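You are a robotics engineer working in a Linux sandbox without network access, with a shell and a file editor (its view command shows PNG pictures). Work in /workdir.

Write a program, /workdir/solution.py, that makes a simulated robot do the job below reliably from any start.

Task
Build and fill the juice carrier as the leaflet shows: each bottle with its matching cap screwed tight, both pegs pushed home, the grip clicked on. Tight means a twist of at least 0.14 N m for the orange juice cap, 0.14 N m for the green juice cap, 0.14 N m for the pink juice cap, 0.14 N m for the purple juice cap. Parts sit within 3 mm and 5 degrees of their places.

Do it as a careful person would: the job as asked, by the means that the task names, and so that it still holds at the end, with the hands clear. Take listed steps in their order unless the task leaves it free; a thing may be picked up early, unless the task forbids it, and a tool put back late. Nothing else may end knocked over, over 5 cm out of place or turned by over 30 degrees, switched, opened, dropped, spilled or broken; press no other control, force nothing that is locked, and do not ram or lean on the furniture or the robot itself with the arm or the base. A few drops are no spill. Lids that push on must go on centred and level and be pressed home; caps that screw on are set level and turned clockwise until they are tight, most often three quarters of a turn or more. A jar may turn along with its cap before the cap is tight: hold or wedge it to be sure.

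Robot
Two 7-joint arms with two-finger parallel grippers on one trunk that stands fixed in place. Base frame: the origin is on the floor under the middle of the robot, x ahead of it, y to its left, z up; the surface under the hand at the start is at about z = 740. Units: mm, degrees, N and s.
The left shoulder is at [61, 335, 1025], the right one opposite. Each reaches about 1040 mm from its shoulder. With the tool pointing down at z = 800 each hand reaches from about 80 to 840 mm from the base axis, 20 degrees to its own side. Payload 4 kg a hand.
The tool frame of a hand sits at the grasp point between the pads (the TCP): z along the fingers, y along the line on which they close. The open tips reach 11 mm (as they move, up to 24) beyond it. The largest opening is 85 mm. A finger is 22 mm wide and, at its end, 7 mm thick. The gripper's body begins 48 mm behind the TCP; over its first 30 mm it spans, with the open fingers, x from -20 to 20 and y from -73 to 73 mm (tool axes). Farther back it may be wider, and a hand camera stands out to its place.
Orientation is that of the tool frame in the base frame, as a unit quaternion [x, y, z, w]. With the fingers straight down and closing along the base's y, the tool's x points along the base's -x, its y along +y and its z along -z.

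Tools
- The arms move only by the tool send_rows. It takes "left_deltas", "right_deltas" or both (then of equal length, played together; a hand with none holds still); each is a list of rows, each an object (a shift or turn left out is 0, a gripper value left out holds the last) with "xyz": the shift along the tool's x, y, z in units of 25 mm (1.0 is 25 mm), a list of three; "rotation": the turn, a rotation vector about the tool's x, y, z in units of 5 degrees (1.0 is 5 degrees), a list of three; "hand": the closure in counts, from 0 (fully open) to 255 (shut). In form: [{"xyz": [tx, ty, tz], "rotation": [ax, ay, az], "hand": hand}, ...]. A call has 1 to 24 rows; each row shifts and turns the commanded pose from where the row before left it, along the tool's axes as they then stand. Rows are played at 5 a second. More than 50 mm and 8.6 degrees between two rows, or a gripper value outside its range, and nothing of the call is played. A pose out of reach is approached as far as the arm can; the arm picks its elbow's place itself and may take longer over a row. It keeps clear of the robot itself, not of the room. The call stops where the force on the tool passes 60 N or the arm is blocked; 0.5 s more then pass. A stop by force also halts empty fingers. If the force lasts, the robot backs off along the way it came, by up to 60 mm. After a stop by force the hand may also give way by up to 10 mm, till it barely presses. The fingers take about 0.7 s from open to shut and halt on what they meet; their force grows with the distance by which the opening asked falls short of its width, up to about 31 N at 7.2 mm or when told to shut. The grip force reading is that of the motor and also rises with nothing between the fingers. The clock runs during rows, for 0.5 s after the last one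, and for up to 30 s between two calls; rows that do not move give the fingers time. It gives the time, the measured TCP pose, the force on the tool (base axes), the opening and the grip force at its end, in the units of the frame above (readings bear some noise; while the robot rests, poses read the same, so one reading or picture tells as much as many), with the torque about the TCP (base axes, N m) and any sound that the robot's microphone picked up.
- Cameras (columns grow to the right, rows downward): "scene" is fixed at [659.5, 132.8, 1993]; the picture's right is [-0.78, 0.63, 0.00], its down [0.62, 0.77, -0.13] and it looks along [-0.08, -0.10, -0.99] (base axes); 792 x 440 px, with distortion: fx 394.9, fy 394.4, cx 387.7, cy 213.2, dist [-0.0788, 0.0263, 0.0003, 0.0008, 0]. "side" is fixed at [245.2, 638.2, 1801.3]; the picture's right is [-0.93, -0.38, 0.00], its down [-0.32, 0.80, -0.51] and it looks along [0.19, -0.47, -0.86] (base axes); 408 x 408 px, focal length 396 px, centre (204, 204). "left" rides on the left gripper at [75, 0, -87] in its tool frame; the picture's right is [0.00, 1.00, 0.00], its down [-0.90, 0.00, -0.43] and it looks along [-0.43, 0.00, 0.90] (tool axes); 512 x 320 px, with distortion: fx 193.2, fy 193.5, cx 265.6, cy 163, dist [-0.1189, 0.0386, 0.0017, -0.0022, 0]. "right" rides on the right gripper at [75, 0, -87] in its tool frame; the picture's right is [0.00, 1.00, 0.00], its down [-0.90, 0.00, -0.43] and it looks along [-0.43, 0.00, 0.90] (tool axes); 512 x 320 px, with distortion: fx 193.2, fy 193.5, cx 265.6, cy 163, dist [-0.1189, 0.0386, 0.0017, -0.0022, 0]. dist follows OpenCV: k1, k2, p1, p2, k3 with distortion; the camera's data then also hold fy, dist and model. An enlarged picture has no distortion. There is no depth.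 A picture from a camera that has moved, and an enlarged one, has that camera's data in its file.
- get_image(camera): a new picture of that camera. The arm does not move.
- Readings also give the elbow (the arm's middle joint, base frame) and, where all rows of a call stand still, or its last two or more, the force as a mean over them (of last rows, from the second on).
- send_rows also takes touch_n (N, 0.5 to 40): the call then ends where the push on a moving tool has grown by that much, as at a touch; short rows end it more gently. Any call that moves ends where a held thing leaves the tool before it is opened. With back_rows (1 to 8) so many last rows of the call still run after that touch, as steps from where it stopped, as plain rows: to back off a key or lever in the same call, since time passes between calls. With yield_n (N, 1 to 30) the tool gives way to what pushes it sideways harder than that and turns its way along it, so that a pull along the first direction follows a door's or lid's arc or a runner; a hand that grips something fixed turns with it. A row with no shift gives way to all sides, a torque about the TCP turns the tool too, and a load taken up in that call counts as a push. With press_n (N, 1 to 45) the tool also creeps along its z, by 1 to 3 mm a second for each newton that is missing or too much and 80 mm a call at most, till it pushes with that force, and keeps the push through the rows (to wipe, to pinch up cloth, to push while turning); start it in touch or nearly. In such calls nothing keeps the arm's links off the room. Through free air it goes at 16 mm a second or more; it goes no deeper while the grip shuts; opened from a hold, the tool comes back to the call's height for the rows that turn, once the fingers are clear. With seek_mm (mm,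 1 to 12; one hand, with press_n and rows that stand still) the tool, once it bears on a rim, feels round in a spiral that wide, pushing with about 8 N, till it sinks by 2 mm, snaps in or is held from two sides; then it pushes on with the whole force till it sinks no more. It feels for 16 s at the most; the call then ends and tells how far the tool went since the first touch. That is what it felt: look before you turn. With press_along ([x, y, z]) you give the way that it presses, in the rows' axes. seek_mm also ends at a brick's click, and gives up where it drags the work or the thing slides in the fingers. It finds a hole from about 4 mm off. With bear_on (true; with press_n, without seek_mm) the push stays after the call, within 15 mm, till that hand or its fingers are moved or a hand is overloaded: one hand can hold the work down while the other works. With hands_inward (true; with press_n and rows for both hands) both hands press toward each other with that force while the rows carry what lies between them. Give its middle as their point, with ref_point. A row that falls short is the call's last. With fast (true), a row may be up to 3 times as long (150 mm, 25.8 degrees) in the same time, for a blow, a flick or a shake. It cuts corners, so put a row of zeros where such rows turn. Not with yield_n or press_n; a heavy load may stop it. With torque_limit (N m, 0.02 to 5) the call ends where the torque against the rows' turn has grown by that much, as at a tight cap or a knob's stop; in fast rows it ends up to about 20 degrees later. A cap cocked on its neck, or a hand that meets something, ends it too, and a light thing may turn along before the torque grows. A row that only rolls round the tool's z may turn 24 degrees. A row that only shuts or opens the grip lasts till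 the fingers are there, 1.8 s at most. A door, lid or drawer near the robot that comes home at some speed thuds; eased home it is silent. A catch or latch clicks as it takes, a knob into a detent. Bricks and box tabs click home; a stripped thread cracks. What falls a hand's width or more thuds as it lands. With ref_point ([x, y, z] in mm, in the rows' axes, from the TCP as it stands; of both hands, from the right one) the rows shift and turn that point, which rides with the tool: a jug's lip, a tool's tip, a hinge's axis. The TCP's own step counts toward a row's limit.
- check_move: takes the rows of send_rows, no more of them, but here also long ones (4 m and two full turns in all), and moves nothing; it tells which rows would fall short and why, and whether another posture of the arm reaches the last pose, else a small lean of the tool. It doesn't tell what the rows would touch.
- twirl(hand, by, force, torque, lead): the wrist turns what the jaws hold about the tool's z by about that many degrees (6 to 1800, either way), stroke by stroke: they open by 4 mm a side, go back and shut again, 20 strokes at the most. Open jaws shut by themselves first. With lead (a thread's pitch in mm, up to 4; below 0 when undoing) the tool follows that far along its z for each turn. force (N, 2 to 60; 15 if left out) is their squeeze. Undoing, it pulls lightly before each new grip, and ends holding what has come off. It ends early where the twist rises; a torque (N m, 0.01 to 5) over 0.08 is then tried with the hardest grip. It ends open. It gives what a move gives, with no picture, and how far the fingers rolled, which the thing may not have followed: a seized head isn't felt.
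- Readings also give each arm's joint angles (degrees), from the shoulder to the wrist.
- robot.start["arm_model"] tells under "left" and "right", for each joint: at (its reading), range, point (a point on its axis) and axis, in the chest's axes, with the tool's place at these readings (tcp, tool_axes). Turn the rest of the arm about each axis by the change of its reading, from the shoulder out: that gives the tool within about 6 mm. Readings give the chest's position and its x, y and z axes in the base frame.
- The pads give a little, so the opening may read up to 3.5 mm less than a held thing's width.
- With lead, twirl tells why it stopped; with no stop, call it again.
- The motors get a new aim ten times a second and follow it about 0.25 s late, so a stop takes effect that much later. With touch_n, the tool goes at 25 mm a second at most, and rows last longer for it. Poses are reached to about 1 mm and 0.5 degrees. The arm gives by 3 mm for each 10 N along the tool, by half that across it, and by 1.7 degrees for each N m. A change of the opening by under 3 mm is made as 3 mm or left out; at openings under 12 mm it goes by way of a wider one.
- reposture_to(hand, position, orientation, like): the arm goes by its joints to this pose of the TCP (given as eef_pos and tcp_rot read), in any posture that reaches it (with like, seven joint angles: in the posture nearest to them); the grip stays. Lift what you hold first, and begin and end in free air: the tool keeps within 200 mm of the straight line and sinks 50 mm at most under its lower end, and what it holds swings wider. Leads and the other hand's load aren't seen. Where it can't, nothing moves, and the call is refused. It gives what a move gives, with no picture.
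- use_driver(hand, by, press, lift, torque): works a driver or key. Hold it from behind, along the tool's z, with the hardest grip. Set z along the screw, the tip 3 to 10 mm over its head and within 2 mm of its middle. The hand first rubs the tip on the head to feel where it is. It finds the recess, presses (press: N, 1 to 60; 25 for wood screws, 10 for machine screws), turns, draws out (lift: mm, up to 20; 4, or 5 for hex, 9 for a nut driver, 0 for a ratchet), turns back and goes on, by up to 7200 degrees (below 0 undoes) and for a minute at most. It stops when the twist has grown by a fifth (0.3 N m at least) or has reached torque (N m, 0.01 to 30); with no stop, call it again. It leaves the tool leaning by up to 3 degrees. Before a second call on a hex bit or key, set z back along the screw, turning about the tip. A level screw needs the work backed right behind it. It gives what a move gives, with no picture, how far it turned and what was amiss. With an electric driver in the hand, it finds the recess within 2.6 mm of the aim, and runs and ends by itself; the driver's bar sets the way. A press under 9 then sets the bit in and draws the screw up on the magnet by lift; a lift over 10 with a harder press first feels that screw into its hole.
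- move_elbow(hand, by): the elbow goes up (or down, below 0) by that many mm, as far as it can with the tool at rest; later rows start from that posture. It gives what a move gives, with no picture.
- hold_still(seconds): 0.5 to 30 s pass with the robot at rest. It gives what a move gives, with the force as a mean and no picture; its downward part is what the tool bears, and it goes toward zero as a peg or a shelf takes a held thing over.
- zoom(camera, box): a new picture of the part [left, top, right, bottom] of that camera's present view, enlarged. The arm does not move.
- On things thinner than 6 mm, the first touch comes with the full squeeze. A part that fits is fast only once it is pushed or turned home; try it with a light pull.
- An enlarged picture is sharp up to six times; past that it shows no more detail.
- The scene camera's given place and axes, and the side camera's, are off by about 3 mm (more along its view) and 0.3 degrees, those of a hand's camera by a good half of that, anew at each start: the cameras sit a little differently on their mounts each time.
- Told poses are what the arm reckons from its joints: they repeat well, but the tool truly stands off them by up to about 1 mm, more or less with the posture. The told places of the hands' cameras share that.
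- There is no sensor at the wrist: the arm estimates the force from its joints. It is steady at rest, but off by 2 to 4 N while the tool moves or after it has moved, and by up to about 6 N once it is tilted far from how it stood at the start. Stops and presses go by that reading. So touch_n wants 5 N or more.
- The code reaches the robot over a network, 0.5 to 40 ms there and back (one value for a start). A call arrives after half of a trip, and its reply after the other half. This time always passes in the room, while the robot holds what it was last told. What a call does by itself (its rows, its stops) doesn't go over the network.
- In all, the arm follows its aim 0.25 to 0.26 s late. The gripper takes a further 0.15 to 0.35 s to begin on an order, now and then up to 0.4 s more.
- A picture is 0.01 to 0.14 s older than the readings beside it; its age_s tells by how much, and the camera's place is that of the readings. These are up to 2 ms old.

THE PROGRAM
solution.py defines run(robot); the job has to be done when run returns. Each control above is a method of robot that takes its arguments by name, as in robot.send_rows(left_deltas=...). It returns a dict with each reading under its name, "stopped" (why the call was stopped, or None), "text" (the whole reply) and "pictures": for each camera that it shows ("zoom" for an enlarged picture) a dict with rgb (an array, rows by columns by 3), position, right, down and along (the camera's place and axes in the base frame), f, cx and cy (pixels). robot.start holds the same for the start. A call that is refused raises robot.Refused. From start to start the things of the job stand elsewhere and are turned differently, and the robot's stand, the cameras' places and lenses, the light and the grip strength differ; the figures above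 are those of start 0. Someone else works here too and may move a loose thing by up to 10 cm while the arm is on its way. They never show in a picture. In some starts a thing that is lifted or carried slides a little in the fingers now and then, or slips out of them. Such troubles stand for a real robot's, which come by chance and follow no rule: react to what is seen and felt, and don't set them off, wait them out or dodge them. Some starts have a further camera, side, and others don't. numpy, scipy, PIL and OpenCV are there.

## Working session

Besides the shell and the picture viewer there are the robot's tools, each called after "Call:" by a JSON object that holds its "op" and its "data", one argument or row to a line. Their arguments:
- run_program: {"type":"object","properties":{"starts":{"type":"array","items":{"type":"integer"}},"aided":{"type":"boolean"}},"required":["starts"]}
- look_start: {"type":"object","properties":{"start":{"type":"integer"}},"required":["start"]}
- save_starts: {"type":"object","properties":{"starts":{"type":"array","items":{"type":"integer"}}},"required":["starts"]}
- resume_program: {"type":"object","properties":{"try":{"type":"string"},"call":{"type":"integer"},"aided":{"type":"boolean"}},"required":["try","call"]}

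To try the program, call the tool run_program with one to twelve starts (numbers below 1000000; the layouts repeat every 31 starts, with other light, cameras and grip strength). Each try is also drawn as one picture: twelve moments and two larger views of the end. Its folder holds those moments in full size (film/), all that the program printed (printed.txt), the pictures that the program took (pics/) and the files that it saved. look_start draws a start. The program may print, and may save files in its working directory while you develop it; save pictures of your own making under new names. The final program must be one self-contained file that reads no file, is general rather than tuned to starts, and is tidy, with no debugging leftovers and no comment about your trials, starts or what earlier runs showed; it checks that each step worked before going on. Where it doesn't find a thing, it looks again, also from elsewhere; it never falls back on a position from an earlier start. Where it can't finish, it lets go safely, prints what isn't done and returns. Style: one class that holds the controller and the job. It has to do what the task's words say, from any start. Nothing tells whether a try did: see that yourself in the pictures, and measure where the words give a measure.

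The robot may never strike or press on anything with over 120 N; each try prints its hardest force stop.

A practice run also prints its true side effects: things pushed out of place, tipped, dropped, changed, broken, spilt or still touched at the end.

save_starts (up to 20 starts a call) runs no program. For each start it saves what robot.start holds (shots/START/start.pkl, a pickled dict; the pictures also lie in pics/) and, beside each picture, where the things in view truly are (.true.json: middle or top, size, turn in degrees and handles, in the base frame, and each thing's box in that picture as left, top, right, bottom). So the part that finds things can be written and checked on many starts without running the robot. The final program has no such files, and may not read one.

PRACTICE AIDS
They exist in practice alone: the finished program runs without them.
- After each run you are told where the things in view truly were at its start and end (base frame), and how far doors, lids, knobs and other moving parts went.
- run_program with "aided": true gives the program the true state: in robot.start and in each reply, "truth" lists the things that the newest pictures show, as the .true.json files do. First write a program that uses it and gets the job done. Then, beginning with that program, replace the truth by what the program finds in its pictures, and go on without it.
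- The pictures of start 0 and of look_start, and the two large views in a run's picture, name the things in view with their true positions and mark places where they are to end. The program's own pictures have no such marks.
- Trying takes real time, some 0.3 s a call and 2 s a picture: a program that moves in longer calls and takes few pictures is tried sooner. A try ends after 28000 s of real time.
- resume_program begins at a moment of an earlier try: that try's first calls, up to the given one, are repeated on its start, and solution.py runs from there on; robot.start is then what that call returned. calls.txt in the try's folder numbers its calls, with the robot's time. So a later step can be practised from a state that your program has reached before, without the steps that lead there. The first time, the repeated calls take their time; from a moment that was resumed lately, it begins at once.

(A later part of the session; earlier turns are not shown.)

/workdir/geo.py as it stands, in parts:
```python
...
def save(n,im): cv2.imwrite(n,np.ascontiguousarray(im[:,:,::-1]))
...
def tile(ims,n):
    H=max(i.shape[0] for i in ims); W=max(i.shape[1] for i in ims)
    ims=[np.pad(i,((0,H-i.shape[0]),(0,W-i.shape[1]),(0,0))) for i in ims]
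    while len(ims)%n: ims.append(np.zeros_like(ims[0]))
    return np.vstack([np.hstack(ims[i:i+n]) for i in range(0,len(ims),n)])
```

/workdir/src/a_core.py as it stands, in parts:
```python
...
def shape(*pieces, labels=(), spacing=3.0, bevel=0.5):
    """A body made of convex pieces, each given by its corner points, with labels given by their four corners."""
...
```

```bash
cd /workdir && cat src/e_job.py; cat src/dev.py; cat src/x.py
```

```text
    # -------------------------------------------------------------- picking and placing

    def choose(self, name, goals, grasps, rise=20.0, hands=SIDE):
        """The best hand, grasp and goal to take a thing from where it is to one of the goals, or None."""
        pose, points = self.pose(name), self.obstacles(name)
        options = []
        for hand, hold in itertools.product(hands, grasps):
            tool = pose @ hold["pick"]
            cost = hold["cost"] + max(strain(hand, tool), strain(hand, frame(25 * Z) @ tool))
            if cost < np.inf:
                for goal in goals:
                    tool = goal @ hold["pose"]
                    total = cost + max(strain(hand, tool), strain(hand, frame(rise * Z) @ tool))
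                    options += [(total, hand, hold, goal)] * int(total < np.inf)
        best, known = (np.inf, None), {}

        def crowding(tool, opening):
            key = tool.tobytes()
            if key not in known:
                free = min(self.clearance(tool @ frame(-back * Z), opening, points) for back in (0, 20, 45))
                known[key] = np.inf if free < 0.5 else 6 * max(0, 1 - free / 8) ** 2
            return known[key]

        for cost, hand, hold, goal in sorted(options, key=lambda option: option[0]):
            if cost >= best[0]:
                break
            cost += crowding(pose @ hold["pick"], hold["opening"])
            if cost < best[0]:
                cost += crowding(frame(3 * Z) @ goal @ hold["pose"], hold["width"] + 8)
            if cost < best[0]:
                best = (cost, (hand, hold, goal))
        return best[1] and (*best[1], best[0])

    def inspect(self, hand, name, tool):
        """Looks at a thing from that pose of the hand, and notes exactly where it is."""
        self.park(OTHER[hand])
        self.travel(hand, within_reach(hand, tool), 85)
        result = self.refine(name, self.picture(hand, self.corners(name), 20), 3, 3)
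        if result["support"] < 0.3:
            raise Setback(f"the {name} is not where it was")
        self.note(name, result["pose"])

    def take(self, hand, name, hold, lift=25.0):
        """Looks at a thing from close by, grips it and lifts it."""
        self.inspect(hand, name, self.pose(name) @ hold["pick"] @ frame(-85 * Z))
        tool = self.pose(name) @ hold["pick"]
        self.slide(hand, tool @ frame(-40 * Z), gap=hold["opening"])
        if not self.slide(hand, tool, 10, touch_n=8):
            raise Setback(f"the fingers met something beside the {name}")
        self.set_gap(hand, 0)
        print("gripped", name, self.gap(hand), self.force(hand), (inv(tool) @ self.tool(hand))[:3, 3].round(1))
        if not -4.5 < self.gap(hand) - hold["width"] < 3:
            raise Setback(f"the fingers missed the {name}")
        along = place_of(inv(tool) @ self.tool(hand)) * (1, 0, 1)
        self.held[hand] = (name, frame(-along) @ inv(hold["pose"]))
        del self.things[name]
        self.slide(hand, self.aim[hand] @ frame(lift * inv(hold["pose"])[:3, 2]), 10)
        print("lifted", name, self.gap(hand), self.force(hand))

    def let_go(self, hand, opening, back=45.0):
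        """Opens the fingers and draws them back."""
        name = self.held[hand][0]
        self.things[name] = self.pose(name)
        self.held[hand] = None
        self.set_gap(hand, opening)
        self.slide(hand, within_reach(hand, self.aim[hand] @ frame(-back * Z)), 20)

    def carry(self, hand, goal):
        """Takes the held thing to that pose."""
        self.travel(hand, goal @ inv(self.held[hand][1]))

    def lower(self, hand, goal, step=5.0, touch=6.0):
        """Moves the held thing straight to that pose, or till it touches. Returns how far it is short."""
        tool = goal @ inv(self.held[hand][1])
        way = unit(place_of(tool) - place_of(self.aim[hand]))
        self.slide(hand, tool, step, touch_n=touch)
        print("  lower", bool(self.reading["stopped"]), (place_of(tool) - place_of(self.tool(hand))).round(1), self.force(hand))
        return (place_of(tool) - place_of(self.tool(hand))) @ way

    def relocate(self, name, goals, grasps):
        """Sets a thing down at one of the goals on the table."""
        choice = self.choose(name, goals, grasps)
        if not choice:
            raise Setback(f"there is no way to move the {name}")
        hand, hold, goal, _ = choice
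        self.take(hand, name, hold)
        self.carry(hand, frame(15 * Z) @ goal)
        self.lower(hand, frame(-2 * Z) @ goal)
        self.let_go(hand, hold["opening"])
        self.things[name] = frame((*place_of(self.things[name])[:2], self.table), yaw_of(self.things[name]))
        return hand

    def check_load(self, hand, view, shift=1.5, angle=2.0):
        """Fits the held thing to a picture: it may have slid or swung between the pads."""
        name = self.held[hand][0]
        result = fit(model_of(name), self.pose(name), [view], (shift, 0.4, shift, 0.4, angle, 0.4),
                     self.tool(hand), self.bodies())
        self.seen(name, view, result)
        self.held[hand] = (name, inv(self.tool(hand)) @ result["pose"])

    def seats(self, name, seat):
        return [self.pose("base") @ seat @ frame(yaw=yaw) for yaw in range(0, 360, SYMMETRY[kind_of(name)])]

    def line_up(self, hand, host, place):
        """Carries the held part to a pose relative to the thing that takes it, and looks at both from there."""
        name = self.held[hand][0]
        for _ in range(3):
            self.carry(hand, self.pose(host) @ place)
            view = self.picture(hand, self.corners(name, host), 3)
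            self.note(host, self.refine(host, view, 1.5, 1.5)["pose"])
            self.check_load(hand, view)
            error = inv(self.pose(host) @ place) @ self.pose(name)
            if norm(place_of(error)) < 4 and norm(rotvec_of(error)) < 3:
                return

    def ease_in(self, hand, start, depth, radius=1.1, touch=8.0):
        """Lowers the held part from that pose in small circles, so that it finds the edges of its opening."""
        back = inv(self.held[hand][1])
        self.slide(hand, start @ back, 15)
        poses = []
        for k, share in enumerate(np.linspace(0, 1, 2 * int(depth) + 1)[1:]):
            swing = radius * min(1, 3 * np.sin(np.pi * share))
            poses.append(start @ frame((swing * np.cos(1.25 * k), swing * np.sin(1.25 * k), -depth * share)) @ back)
        done = self.follow(hand, poses, touch_n=touch)
        print("  ease", done, self.force(hand), place_of(inv(start) @ self.tool(hand) @ inv(back)).round(1))
        return done

    def feed(self, hand, goal, mouths):
        """Lowers the held part into its seat, circling at the heights of the mouths and wherever it catches."""
        name, mouths, catches = self.held[hand][0], list(mouths), 0
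        while catches < 3:
            if mouths:
                start = goal @ frame((mouths.pop(0) + 2) * Z)
                free = self.pose(name)[2, 3] < start[2, 3] + 8 or self.lower(hand, start) < 2
                free = free and self.ease_in(hand, start, min(7, start[2, 3] - goal[2, 3]))
            else:
                free = self.lower(hand, goal @ frame(-1 * Z)) < 3
                if free:
                    return True
            if not free:
                catches += 1
                mouths.insert(0, self.pose(name)[2, 3] - goal[2, 3] + 3)
        return False

    def insert(self, name, seat, mouths, aside, hands, lift=25.0):
        """Takes a part and lowers it into its seat in the base."""
        hand, hold, goal, _ = self.choose(name, self.seats(name, seat), GRASPS[kind_of(name)], mouths[0] + 8, hands)
        print(name, hand, tool_numbers(hand, self.pose(name) @ hold["pick"]).round(), tool_numbers(hand, goal @ hold["pose"]).round(), place_of(hold["pose"]).round())
        seat = inv(self.pose("base")) @ goal
        self.take(hand, name, hold, lift)
        above = frame((mouths[0] + 8) * Z) @ seat
        for _ in range(3):
            self.line_up(hand, "base", frame(aside) @ above)
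            self.carry(hand, self.pose("base") @ above)
            if self.feed(hand, self.pose("base") @ seat, mouths):
                break
            self.slide(hand, self.pose("base") @ above @ inv(self.held[hand][1]), 15)
        else:
            raise Setback(f"the {name} does not go in")
        self.let_go(hand, hold["width"] + 8, 70)
        self.things[name] = self.pose("base") @ seat
        self.built.append(name)
        return hand

    def screw_cap(self, colour):
        name, bottle = f"{colour} cap", f"{colour} bottle"
        seats = [self.pose(bottle) @ frame(108 * Z, yaw) for yaw in range(0, 360, 30)]
        hand, hold, goal, _ = self.choose(name, seats, GRASPS["cap"])
        seat = inv(self.pose(bottle)) @ goal
        self.take(hand, name, hold)
        self.line_up(hand, bottle, seat @ frame(25 * Z - 40 * hold["pose"][:3, 0]))
        goal = self.pose(bottle) @ seat
        self.carry(hand, goal @ frame(20 * Z))
        print(self.ease_in(hand, goal @ frame(12 * Z), 7, 0.7))
        print(self.lower(hand, goal @ frame(-6 * Z), 2))
        print("cap at", place_of(inv(self.pose(bottle)) @ self.pose(name)).round(1))
        self.mark("cap on")
        for _ in range(2):
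            reply = self.call("twirl", hand=hand, by=540, force=20, torque=0.25, lead=3)
            print(reply["text"][:400], self.gap(hand), self.reading[hand + "_moment"])
            self.reset_aim(hand)
            print("cap at", place_of(inv(self.pose(bottle)) @ self.pose(name)).round(1))
        self.let_go(hand, 48)
        self.built.append(name)
        return hand

    def free_divider(self, seat):
        """Slides the divider along its slot till one end stands out far enough from the handle board to be gripped."""
        hand, options = "left", []
        start, points = self.things["divider"], self.obstacles("divider")
        for side in (-1, 1):
            self.things["divider"] = end = start @ frame(42 * side * X)
            choice = self.choose("divider", self.seats("divider", seat), GRASPS["divider"], 68, [hand])
            room = box_distance(apply(inv(end), points[points[:, 2] > self.table + 14]), box((58 * side,), (-3, 3), (0, 60))[None, [0, -1]])
            for pitch in (-20, -30, -40):
                pusher = grasp((-72 * side, 0, 52), 0, 0, 90, pitch)["pose"]
                cost = sum(strain(hand, tool) + max(0, 10 - self.clearance(tool, 0, points))
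                           for tool in (start @ pusher, end @ pusher))
                print(side, pitch, cost, choice and choice[3], room)
                options.append((cost + (choice[3] if choice else 100), side, pusher))
        self.things["divider"] = start
        _, side, pusher = min(options, key=lambda option: option[0])
        self.inspect(hand, "divider", start @ pusher @ frame(-85 * Z))
        start = self.things["divider"]
        ready = start @ frame(-7 * side * X) @ pusher
        self.slide(hand, ready @ frame(-45 * Z), gap=0)
        self.slide(hand, ready, 10, touch_n=8)
        self.things["divider"] = start @ frame(42 * side * X)
        self.slide(hand, self.things["divider"] @ pusher, 6, touch_n=8)
        self.slide(hand, self.aim[hand] @ frame(-45 * Z))

    def place_base(self):
        points = self.obstacles("base")
        room = np.array([[(-100, -90, 0), (100, 90, 40)], [(-105, -140, 60), (105, 140, 300)]], float)
        spots = [frame((x, y, self.table), 90) for x in range(390, 540, 20) for y in range(-100, 81, 20)]
        spot = min(spots, key=lambda spot: norm(place_of(spot)[:2] - (430, 0))
                   + 100 * max(0, 10 - box_distance(apply(inv(spot), points), room)))
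        print("spot", place_of(spot), box_distance(apply(inv(spot), points), room))
        return self.relocate("base", [spot, spot @ frame(yaw=180)], GRASPS["base"])


# ================================================================== development only
import pickle, os, time
TRUE = {"carrier base": "base", "cross divider": "divider", "handle board": "handle", "mango juice bottle": "orange bottle",
        "lime juice bottle": "green bottle", "guava juice bottle": "pink bottle", "grape juice bottle": "purple bottle",
        "orange juice cap": "orange cap", "green juice cap": "green cap", "pink juice cap": "pink cap", "purple juice cap": "purple cap"}

def true_pose(t):
    pose = frame(t["centre"], t["yaw"]) @ frame((10.25 * (t["name"] == "locking peg"), 0, -t["size"][2] / 2))
    return pose

class Dev(CarrierJob):
    n = 0
    ncalls = 0
    def call(self, control, **a):
        self.ncalls += 1
        return super().call(control, **a)

    def aided_survey(self):
        truth = self.call("get_image", camera="scene")["truth"]
        d = next(t for t in truth if t["name"] == "cross divider")
        rack = self.things["rack"] = frame((*d["centre"][:2], TABLE), d["yaw"])
        for name, y in RACK_SLOTS.items():
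            self.things[name] = rack @ frame((0, y, 12))
        k = 0
        for t in truth:
            if t["name"] == "locking peg":
                k += 1; self.things[f"peg {k}"] = true_pose(t)
            elif t["name"] in TRUE and TRUE[t["name"]] not in self.things:
                self.things[TRUE[t["name"]]] = true_pose(t)

    def seen(self, name, view, res):
        im = cv2.resize(view["rgb"], None, fx=2, fy=2, interpolation=cv2.INTER_CUBIC).copy()
        for v, P, uv, n, w in res["matches"]:
            if v is view:
                q = project(view, apply(res["pose"], P))
                for a, b, nn, ww in zip(q, uv, n, w):
                    ok = abs((a - b) @ nn) < 1 and ww > 0.01
                    cv2.circle(im, tuple(int(round(t * 16)) for t in (a + 0.5) * 2 - 0.5), 18, (0, 255, 255) if ok else (255, 0, 0), -1, cv2.LINE_AA, 4)
        self.n += 1
        cv2.imwrite(f"f{self.n:03d}_{name.replace(' ', '_')}.jpg", im[:, :, ::-1])
        try: old = self.pose(name)
        except KeyError: old = res["pose"]
        d = inv(old) @ res["pose"]
        with open(f"f{self.n:03d}.pkl", "wb") as f:
            pickle.dump({"name": name, "view": {k: v for k, v in view.items() if k != "tones"}, "old": old, "new": res["pose"], "state": self.state()}, f)
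        print(f"  f{self.n:03d} {name}: sup {res['support']:.2f}/{res['count']} at {place_of(res['pose']).round(1)} yaw {yaw_of(res['pose']):.1f} d {place_of(d).round(1)} {rotvec_of(d).round(1)}")

    def state(self):
        s = {k: v for k, v in self.__dict__.items() if k not in ("robot", "lens")}
        s["reading"] = {k: v for k, v in self.reading.items() if k != "pictures"}
        s["lens"] = {c: {**{k: v for k, v in l.items() if k not in ("tones", "rgb")}, "rgb": np.zeros(l["rgb"].shape[:2] + (0,))} for c, l in self.lens.items()}
        return s

    def mark(self, label):
        print(f"== {label} call {self.ncalls} clock {self.reading['clock']}")
        with open(f"state_{self.ncalls}.pkl", "wb") as f:
            pickle.dump(self.state(), f)

def resume(robot, path):
    job = Dev.__new__(Dev)
    job.__dict__.update(pickle.load(open(path, "rb")))
    job.robot = robot
    if isinstance(job.built, dict):
        job.things.update({k: job.things["base"] @ v for k, v in job.built.items()}); job.built = list(job.built)
    job.reading.update(robot.start)
    return job

def run(robot):
    j = resume(robot, "/workdir/runs/017_start0/state_197.pkl")
    hand = "right"
    def truth():
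        t = j.call("get_image", camera="side")["truth"]
        return [a["yaw"] for a in t if a["name"] in ("carrier base", "mango juice bottle", "orange juice cap")]
    j.reset_aim(hand)
    j.set_gap(hand, 0)
    def step(deg):
        r = j.call("send_rows", right_deltas=[{"rotation": [0, 0, deg / 10]}] * 2 + [{}] * 2)
        print(deg, round(yaw_of(j.tool(hand) @ DOWN), 1), r["right_moment"][2], r["right_wrist_force"], truth(), [l for l in r["text"].split("\n") if "sound" in l])
    for d in [-2, -2] + [2] * 8 + [-2] * 12 + [-5] * 4: step(d)
```

```bash
cd /workdir; cat dv.py; cat sheet.py; cat geo.py; ls runs; ls runs/017_start0 | head -80; ls shots/0; cat shots/0/*scene*.true.json | head -60 2>/dev/null || ls shots/0/pics
```

```text
import solution as S, pickle, glob, cv2, geo
from solution import *
def loadf(d,k):
    r=pickle.load(open(f'{d}/f{k:03d}.pkl','rb')); v=r['view']
    v['tones']=as_view(v)['tones']; return r
def overlay(view,model,pose,others=(),scale=1.5):
    im=cv2.resize(view['rgb'],None,fx=scale,fy=scale,interpolation=cv2.INTER_CUBIC).copy()
    p,a=visible_edges(view,model,pose,others)
    for q in project(view,p): cv2.circle(im,tuple(int(round(t*16)) for t in (q+0.5)*scale-0.5),14,(0,255,255),-1,cv2.LINE_AA,4)
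    return im
def quality(model,pose,views,others=(),sig=1.0):
    q=[]
    for v in views:
        p,a=visible_edges(v,model,pose,others)
        if len(p)<3: continue
        uv,n,st=edge_profiles(v,p,a,6); off,w=nearest_peaks(st,np.zeros(len(p)),1.5)
        q.append(w*np.exp(-0.5*(off/sig)**2))
    return np.concatenate(q).mean()
def tune(build,params,pose,views,others=(),steps=(1.0,0.5,0.25),spread=(1,1,.3,.05,.05,1)):
    S.hull_skin=lambda h,s: h.points
    for st in steps:
        pose=fit(build(**params),pose,views,spread,others=others)['pose']
        best=quality(build(**params),pose,views,others,1+2*st)
        for k in params:
            for d in (st,-st):
                while True:
                    t={**params,k:params[k]+d}; q=quality(build(**t),pose,views,others,1+2*st)
                    if q>best+1e-5: best,params=q,t
                    else: break
        print(round(best,3),{k:round(v,2) for k,v in params.items()},place_of(pose).round(1),round(yaw_of(pose),1))
    return params,pose
import sys,glob,cv2,numpy as np,geo
d=sys.argv[1]; ims=[]
for k in sys.argv[2:]:
    f=glob.glob(f'{d}/f{int(k):03d}_*.jpg')[0]; im=cv2.imread(f)[:,:,::-1]
    im=cv2.resize(im,(768,int(768*im.shape[0]/im.shape[1])),interpolation=cv2.INTER_AREA).copy(); cv2.putText(im,f.split('/')[-1],(5,20),0,0.6,(255,0,255),2); ims.append(im)
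geo.save('tmp/a.png',geo.tile(ims,2))
import numpy as np, cv2, json, pickle
def load(path):
    p=json.load(open(path+'.json'))
    for k in ('position','right','down','along','dist'):
        if k in p: p[k]=np.array(p[k],float)
    p['rgb']=cv2.imread(path+'.png')[:,:,::-1].copy()
    return p
def proj(p, X):
    d = np.asarray(X,float)-p['position']
    z=d@p['along']; x=d@p['right']/z; y=d@p['down']/z
    if 'dist' in p:
        k1,k2,p1,p2,k3=p['dist']; r2=x*x+y*y
        s=1+k1*r2+k2*r2*r2
        x,y=x*s+2*p1*x*y+p2*(r2+2*x*x), y*s+p1*(r2+2*y*y)+2*p2*x*y
    return np.stack([p['cx']+p['f']*x, p['cy']+p.get('fy',p['f'])*y],-1)
def ray(p,uv):
    uv=np.asarray(uv,float)
    x=(uv[...,0]-p['cx'])/p['f']; y=(uv[...,1]-p['cy'])/p.get('fy',p['f'])
    if 'dist' in p:
        k1,k2,p1,p2,k3=p['dist']; x0,y0=x,y
        for _ in range(30):
            r2=x*x+y*y; s=1+k1*r2+k2*r2*r2
            x,y=(x0-2*p1*x*y-p2*(r2+2*x*x))/s,(y0-p1*(r2+2*y*y)-2*p2*x*y)/s
    return x[...,None]*p['right']+y[...,None]*p['down']+p['along']
def onz(p,uv,z):
    d=ray(p,uv); t=(z-p['position'][2])/d[...,2]
    return p['position']+t[...,None]*d
def tri(*obs):
    A=np.zeros((3,3)); b=np.zeros(3)
    for p,uv in obs:
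        d=ray(p,uv); d/=np.linalg.norm(d); M=np.eye(3)-np.outer(d,d); A+=M; b+=M@p['position']
    return np.linalg.solve(A,b)
def rect(p,o,u,v,ur,vr,s):
    a=np.arange(ur[0],ur[1],1/s); b=np.arange(vr[0],vr[1],1/s)
    X=np.asarray(o,float)+a[None,:,None]*np.asarray(u,float)+b[:,None,None]*np.asarray(v,float)
    m=proj(p,X).astype(np.float32)
    return cv2.remap(p['rgb'],m[...,0],m[...,1],cv2.INTER_CUBIC)
def save(n,im): cv2.imwrite(n,np.ascontiguousarray(im[:,:,::-1]))
def grid(im,ur,vr,s,step=10):
    im=np.ascontiguousarray(im)
    for u in range(int(np.ceil(ur[0]/step))*step,int(ur[1]),step):
        x=int(round((u-ur[0])*s)); im[::4,x]=(0,255,255); cv2.putText(im,str(u),(x+1,10),0,0.35,(255,0,0),1)
    for v in range(int(np.ceil(vr[0]/step))*step,int(vr[1]),step):
        y=int(round((v-vr[0])*s)); im[y,::4]=(0,255,255); cv2.putText(im,str(v),(0,y-1),0,0.35,(255,0,0),1)
    return im
def rg(p,o,u,v,ur,vr,s,step=10): return grid(rect(p,o,u,v,ur,vr,s),ur,vr,s,step)
def ax(yaw):
    a=np.radians(yaw); return np.array([np.cos(a),np.sin(a),0]),np.array([-np.sin(a),np.cos(a),0]),np.array([0,0,1.])
def tile(ims,n):
    H=max(i.shape[0] for i in ims); W=max(i.shape[1] for i in ims)
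    ims=[np.pad(i,((0,H-i.shape[0]),(0,W-i.shape[1]),(0,0))) for i in ims]
    while len(ims)%n: ims.append(np.zeros_like(ims[0]))
    return np.vstack([np.hstack(ims[i:i+n]) for i in range(0,len(ims),n)])
002_start1
003_start0
004_start0
005_start1
005_start2
005_start3
005_start4
005_start5
005_start6
006_start0
007_start0
008_start0
009_start4
011_start0
012_start0
013_start0
014_start0
015_start0
016_start0
017_start0
018_start0
019_start0
calls.txt
f038.pkl
f038_orange_bottle.jpg
f039.pkl
f039_base.jpg
f040.pkl
f040_orange_bottle.jpg
f041.pkl
f041_green_bottle.jpg
f042.pkl
f042_base.jpg
f043.pkl
f043_green_bottle.jpg
f044.pkl
f044_orange_cap.jpg
f045.pkl
f045_orange_bottle.jpg
f046.pkl
f046_orange_cap.jpg
film
film.png
pics
printed.txt
solution.py
state_164.pkl
state_184.pkl
state_197.pkl
pics
start.pklcat: 'shots/0/*scene*.true.json': No such file or directory
```

View /workdir/start0/pics/000_scene.png

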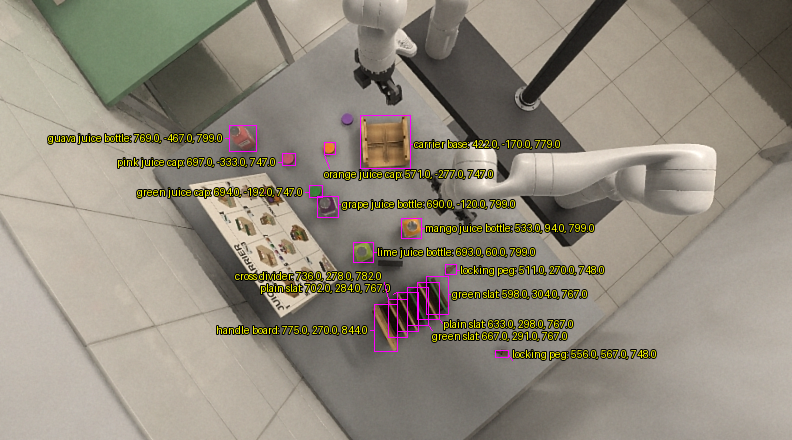

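```bash
cd /workdir && ls tmp pics shots/0/pics runs/002_start1/pics runs/003_start0/pics | head -120; cat runs/017_start0/printed.txt | tail -40
```

```text
pics:

runs/002_start1/pics:
000_left.json
000_left.png
000_right.json
000_right.png
000_scene.json
000_scene.png
000_side.json
000_side.png

runs/003_start0/pics:
000_left.json
000_left.png
000_right.json
000_right.png
000_scene.json
000_scene.png
000_side.json
000_side.png
001_zoom.json
001_zoom.png
002_zoom.json
002_zoom.png
003_zoom.json
003_zoom.png
004_zoom.json
004_zoom.png
005_zoom.json
005_zoom.png
006_zoom.json
006_zoom.png
007_zoom.json
007_zoom.png
008_zoom.json
008_zoom.png

shots/0/pics:
000_left.json
000_left.png
000_left.true.json
000_right.json
000_right.png
000_right.true.json
000_scene.json
000_scene.png
000_scene.true.json
000_side.json
000_side.png
000_side.true.json

tmp:
a.png
b.png
m0.png
m1.png
  ease True [-1.   1.   3.9] [ 0.1  0.1 -5.1]
  lower False [ 0.3  0.3 -2.9] [-1.2  1.3  5.4]
== green call 184 clock 361.6
  f044 orange cap: sup 0.87/77 at [ 571.6 -277.5  740.1] yaw -49.0 d [0.7 0.1 0.1] [ 0.  0. -0.]
gripped orange cap 36.9 [-0.2 -1.2  0.7] [-0.3  0.7  0.5]
lifted orange cap 36.9 [ 0.3  0.4 -1.6]
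  f045 orange bottle: sup 0.43/82 at [468.4 -93.7 751.4] yaw 89.9 d [-0.5  0.2  0. ] [-0.  -0.  -0.1]
  f046 orange cap: sup 0.76/66 at [ 432.9 -113.7  883.2] yaw 29.9 d [-0.6 -0.1 -1. ] [-0.1 -0.3 -0. ]
  ease True [-0.1 -0.8  0.9] [-0.4  0.4 -6.7]
True
  lower True [ 1.   0.1 -8.8] [-0.5 -0.5  1.1]
8.83563815981681
cap at [ -0.2   1.1 110.8]
== cap on call 197 clock 387.3
clock: 450.9
left_eef_pos: [250.5, 559.4, 1031.7]
left_tcp_rot: [0.819, -0.574, -0.004, 0.001]
left_wrist_force: [-1.6, -0.3, 1.2]
left_mean force: [-1.58, -0.13, 1.08]
left_moment: [0.09, -0.31, 0.08]
left_finger_gap: 85.1
left_gripper_force: 0.1
left_joint angles: [62.6, -42.7, 66.2, 110.6, 38.5, 90.2, 66.4]
left_elbow: [-61.0, 584.0, 1338.0]
right_eef_pos: [468.4, -92.9, 884.0]
right_tcp_rot: [ 54.7 [0.02, 0.13, -0.12]
cap at [  1.3   0.6 106.8]
clock: 472.7
left_eef_pos: [250.5, 559.4, 1031.7]
left_tcp_rot: [0.819, -0.574, -0.004, 0.001]
left_wrist_force: [-1.4, 0.0, 1.1]
left_mean force: [-1.36, -0.03, 1.16]
left_moment: [0.08, -0.29, 0.11]
left_finger_gap: 85.1
left_gripper_force: 0.1
left_joint angles: [62.6, -42.7, 66.2, 110.6, 38.5, 90.2, 66.4]
left_elbow: [-61.0, 584.0, 1338.0]
right_eef_pos: [468.1, -93.0, 884.3]
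right_tcp_rot: [0 54.7 [-0.07, -0.12, -0.02]
cap at [  0.4   0.5 107.1]
```

View /workdir/runs/017_start0/film.png

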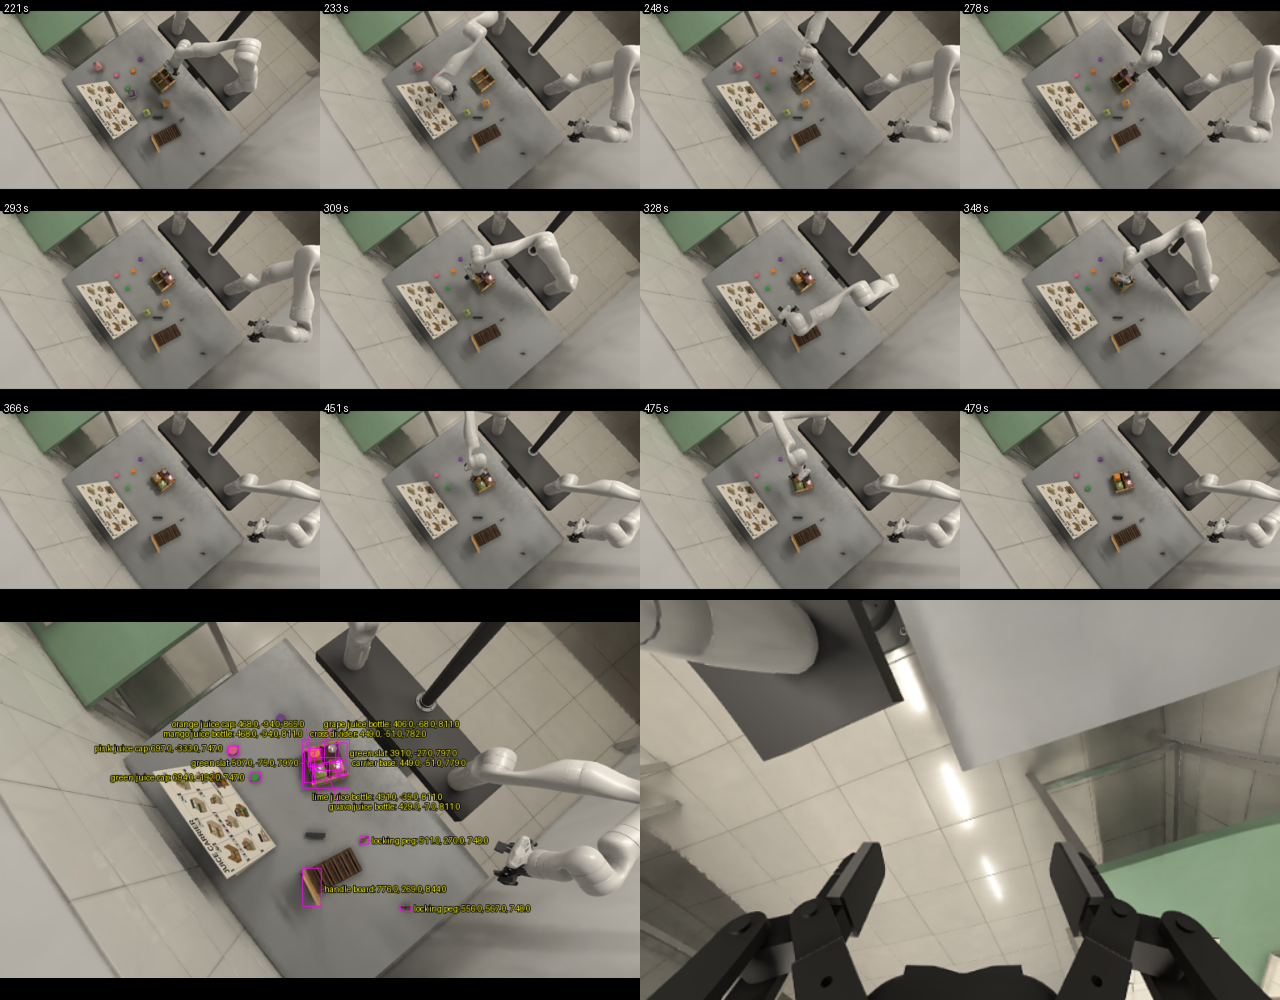

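```bash
cd /workdir && python3 -c "
import geo,cv2,glob
ims=[cv2.imread(f)[:,:,::-1] for f in sorted(glob.glob('runs/003_start0/pics/00[1-8]_zoom.png'))]
print([i.shape for i in ims])
geo.save('tmp/a.png',geo.tile([cv2.resize(i,(600,int(600*i.shape[0]/i.shape[1]))) for i in ims],3))
"; ls runs/004_start0/pics runs/006_start0/pics runs/007_start0/pics | head -100
```

```text
[(441, 792, 3), (441, 792, 3), (441, 792, 3), (408, 408, 3), (408, 408, 3), (408, 408, 3), (320, 512, 3), (320, 512, 3)]
runs/004_start0/pics:
000_left.json
000_left.png
000_right.json
000_right.png
000_scene.json
000_scene.png
000_side.json
000_side.png
002_right.json
002_right.png
003_zoom.json
003_zoom.png
004_zoom.json
004_zoom.png
005_zoom.json
005_zoom.png
006_zoom.json
006_zoom.png
007_zoom.json
007_zoom.png
008_zoom.json
008_zoom.png
009_zoom.json
009_zoom.png
010_zoom.json
010_zoom.png
011_zoom.json
011_zoom.png
012_zoom.json
012_zoom.png
013_zoom.json
013_zoom.png
014_zoom.json
014_zoom.png
015_zoom.json
015_zoom.png

runs/006_start0/pics:
000_left.json
000_left.png
000_right.json
000_right.png
000_scene.json
000_scene.png
000_side.json
000_side.png
002_right.json
002_right.png
003_zoom.json
003_zoom.png
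005_right.json
005_right.png
006_zoom.json
006_zoom.png
009_right.json
009_right.png
010_zoom.json
010_zoom.png
012_right.json
012_right.png
013_zoom.json
013_zoom.png
017_right.json
017_right.png
018_zoom.json
018_zoom.png
020_right.json
020_right.png
021_zoom.json
021_zoom.png
023_right.json
023_right.png
024_zoom.json
024_zoom.png
028_left.json
028_left.png
029_zoom.json
029_zoom.png
031_left.json
031_left.png
032_zoom.json
032_zoom.png
035_left.json
035_left.png
036_zoom.json
036_zoom.png
039_left.json
039_left.png
040_zoom.json
040_zoom.png
044_left.json
044_left.png
045_zoom.json
045_zoom.png
046_scene.json
046_scene.png

runs/007_start0/pics:
000_left.json
```

View /workdir/tmp/a.png

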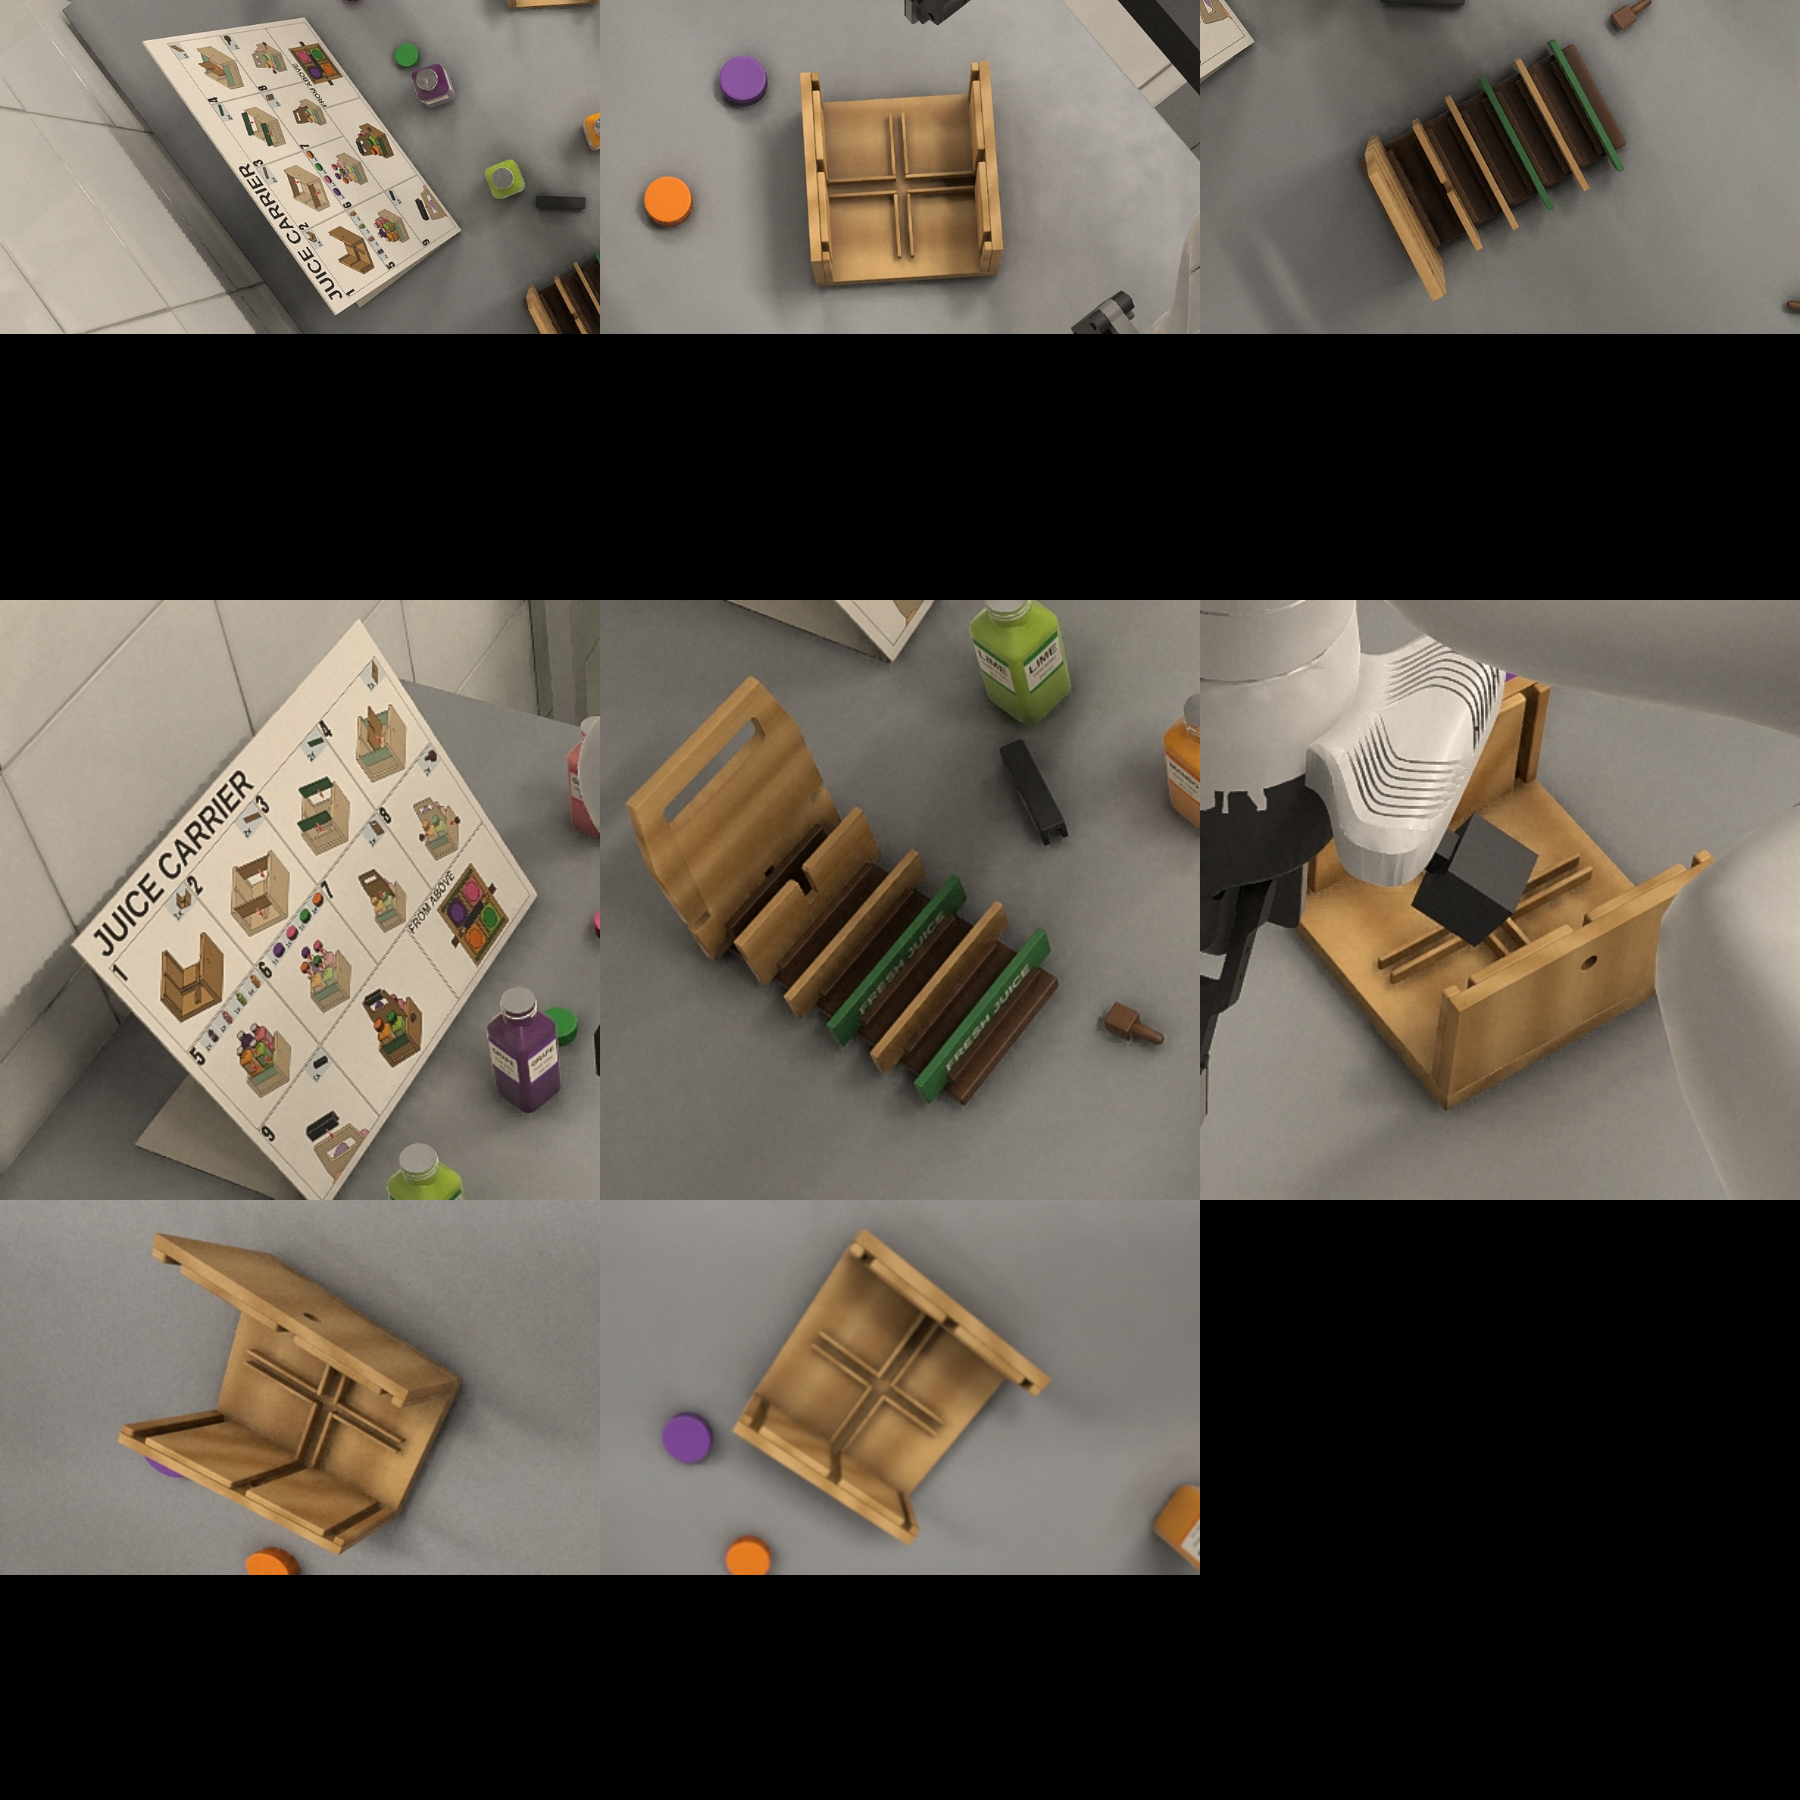

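```bash
cd /workdir && ls runs/013_start0/*.jpg runs/014_start0/*.jpg | xargs -n1 basename | tr '\n' ' '; cat runs/013_start0/printed.txt | grep -v "^  [le]" | head -60
```

```text
f014_plain_slat_1.jpg f015_base.jpg f016_plain_slat_1.jpg f017_plain_slat_2.jpg f018_base.jpg f019_plain_slat_2.jpg f020_base.jpg f021_plain_slat_2.jpg f022_green_slat_1.jpg f023_base.jpg f024_green_slat_1.jpg f025_green_slat_2.jpg f026_base.jpg f027_green_slat_2.jpg f028_divider.jpg f029_divider.jpg f030_base.jpg f031_divider.jpg f032_purple_bottle.jpg f033_base.jpg f034_purple_bottle.jpg f035_base.jpg f036_purple_bottle.jpg f037_base.jpg f038_purple_bottle.jpg f039_base.jpg f040_purple_bottle.jpg plain slat 1 left [633. 298. 796.   0.  -0.  79.] [371. -61. 796.   0.  -0.  90.] [ 0.  0. 44.]
  f014 plain slat 1: sup 0.98/132 at [633.1 297.7 752.1] yaw -101.1 d [0.3 0.2 0.1] [-0.  -0.  -0.1]
gripped plain slat 1 6.1 [-2.3  0.6  0.5] [-0.5  0.1 -0.1]
lifted plain slat 1 6.1 [-0.9 -0.9 -1. ]
  f015 base: sup 0.90/628 at [433.8 -60.7 739.8] yaw 90.0 d [-0.1 -0.1 -0.2] [-0.   0.   0.1]
  f016 plain slat 1: sup 0.86/109 at [346.9 -60.6 825.7] yaw -90.1 d [ 0.1  0.5 -0.6] [ 0.1 -0.4 -0.1]
== plain slat 1 call 41 clock 87.4
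plain slat 2 left [700. 285. 796.  -1.  -5.  79.] [494. -61. 796.  -0.  -5.  90.] [-0. -2. 44.]
  f017 plain slat 2: sup 0.80/147 at [702.2 284.2 751.9] yaw -101.2 d [ 0.4  0.6 -0.1] [ 0.  -0.  -0.2]
gripped plain slat 2 6.1 [-1.2 -0.2  0.2] [-0.5  0.7 -0.5]
lifted plain slat 2 6.1 [-1.  -1.4 -1.1]
  f018 base: sup 0.92/569 at [434.  -60.5 739.4] yaw 90.0 d [ 0.2 -0.2 -0.4] [-0.  0. -0.]
  f019 plain slat 2: sup 0.58/83 at [520.9 -59.7 825.6] yaw -90.4 d [-0.3  0.2  0. ] [ 0.1  0.2 -0.1]
  f020 base: sup 0.94/570 at [434.6 -60.9 739.4] yaw 90.0 d [-0.4 -0.6  0. ] [-0.   0.  -0.1]
  f021 plain slat 2: sup 0.61/83 at [521.8 -60.8 824.9] yaw -90.1 d [ 0.2  0.1 -0.3] [ 0.1  0.  -0.2]
== plain slat 2 call 60 clock 120.7
green slat 1 left [599. 305. 790.   0.  -0.  79.] [372. -61. 820.  -0.  -0.  90.] [ 0.  0. 38.]
  f022 green slat 1: sup 0.98/132 at [600.2 304.6 752.1] yaw -101.5 d [-0.2  1.6  0.1] [-0.  -0.  -0.5]
gripped green slat 1 6.1 [-1.2 -0.1  1.5] [-0.4  0.1  0.3]
lifted green slat 1 6.1 [-1.3  0.3 -1.6]
  f023 base: sup 0.97/551 at [434.7 -61.6 739. ] yaw 90.2 d [-0.7 -0.2 -0.5] [-0.   0.   0.2]
  f024 green slat 1: sup 0.98/98 at [347.9 -61.1 824. ] yaw -90.1 d [-0.1  0.3 -1.1] [ 0.  -0.4 -0.1]
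== green slat 1 call 73 clock 144.1
green slat 2 left [667. 291. 790.   0.  -0.  79.] [497. -61. 819.  -0.  -0.  90.] [ 0.  0. 38.]
  f025 green slat 2: sup 0.98/132 at [668.7 291.  752.1] yaw -101.5 d [0.  1.5 0.1] [-0.  -0.  -0.5]
gripped green slat 2 6.1 [-0.5 -1.3  1.2] [ 0.1 -0.3  0.4]
lifted green slat 2 6.1 [-1.   0.  -0.6]
  f026 base: sup 0.92/534 at [434.8 -61.4 739.1] yaw 90.1 d [ 0.1 -0.1  0.2] [-0.   0.  -0.1]
  f027 green slat 2: sup 0.96/99 at [522.4 -62.  824.2] yaw -90.1 d [ 0.6  0.1 -0.3] [ 0.  -0.4 -0.1]
== green slat 2 call 86 clock 168.3
Traceback (most recent call last):
  File "solution.py", line 855, in run
    j.insert("divider", frame((0, 0, 12), 90), 60, 95 * X, ["left"])
    ~~~~~~~~^^^^^^^^^^^^^^^^^^^^^^^^^^^^^^^^^^^^^^^^^^^^^^^^^^^^^^^^
  File "solution.py", line 758, in insert
    hand, hold, goal = self.choose(name, self.seats(name, seat), GRASPS[kind_of(name)], mouth + 8, hands)
    ^^^^^^^^^^^^^^^^
TypeError: cannot unpack non-iterable NoneType object
```

```bash
cd /workdir && python3 sheet.py runs/013_start0 22 24 25 27 && cp tmp/a.png tmp/b.png && python3 sheet.py runs/017_start0 38 39 42 45 && ls runs/016_start0/*.jpg runs/015_start0/*.jpg
```

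```text
runs/015_start0/f028_orange_bottle.jpg
runs/015_start0/f029_orange_bottle.jpg
runs/015_start0/f030_orange_bottle.jpg
runs/015_start0/f031_orange_bottle.jpg
runs/015_start0/f032_grip.jpg
runs/015_start0/f033_grip.jpg
runs/015_start0/f034_grip.jpg
runs/015_start0/f035_peg_2.jpg
runs/015_start0/f036_peg_2.jpg
runs/015_start0/f037_handle.jpg
runs/015_start0/f038_handle.jpg
runs/015_start0/f039_orange_cap.jpg
runs/016_start0/f032_purple_bottle.jpg
runs/016_start0/f033_base.jpg
runs/016_start0/f034_purple_bottle.jpg
runs/016_start0/f035_pink_bottle.jpg
runs/016_start0/f036_base.jpg
runs/016_start0/f037_pink_bottle.jpg
runs/016_start0/f038_orange_bottle.jpg
```

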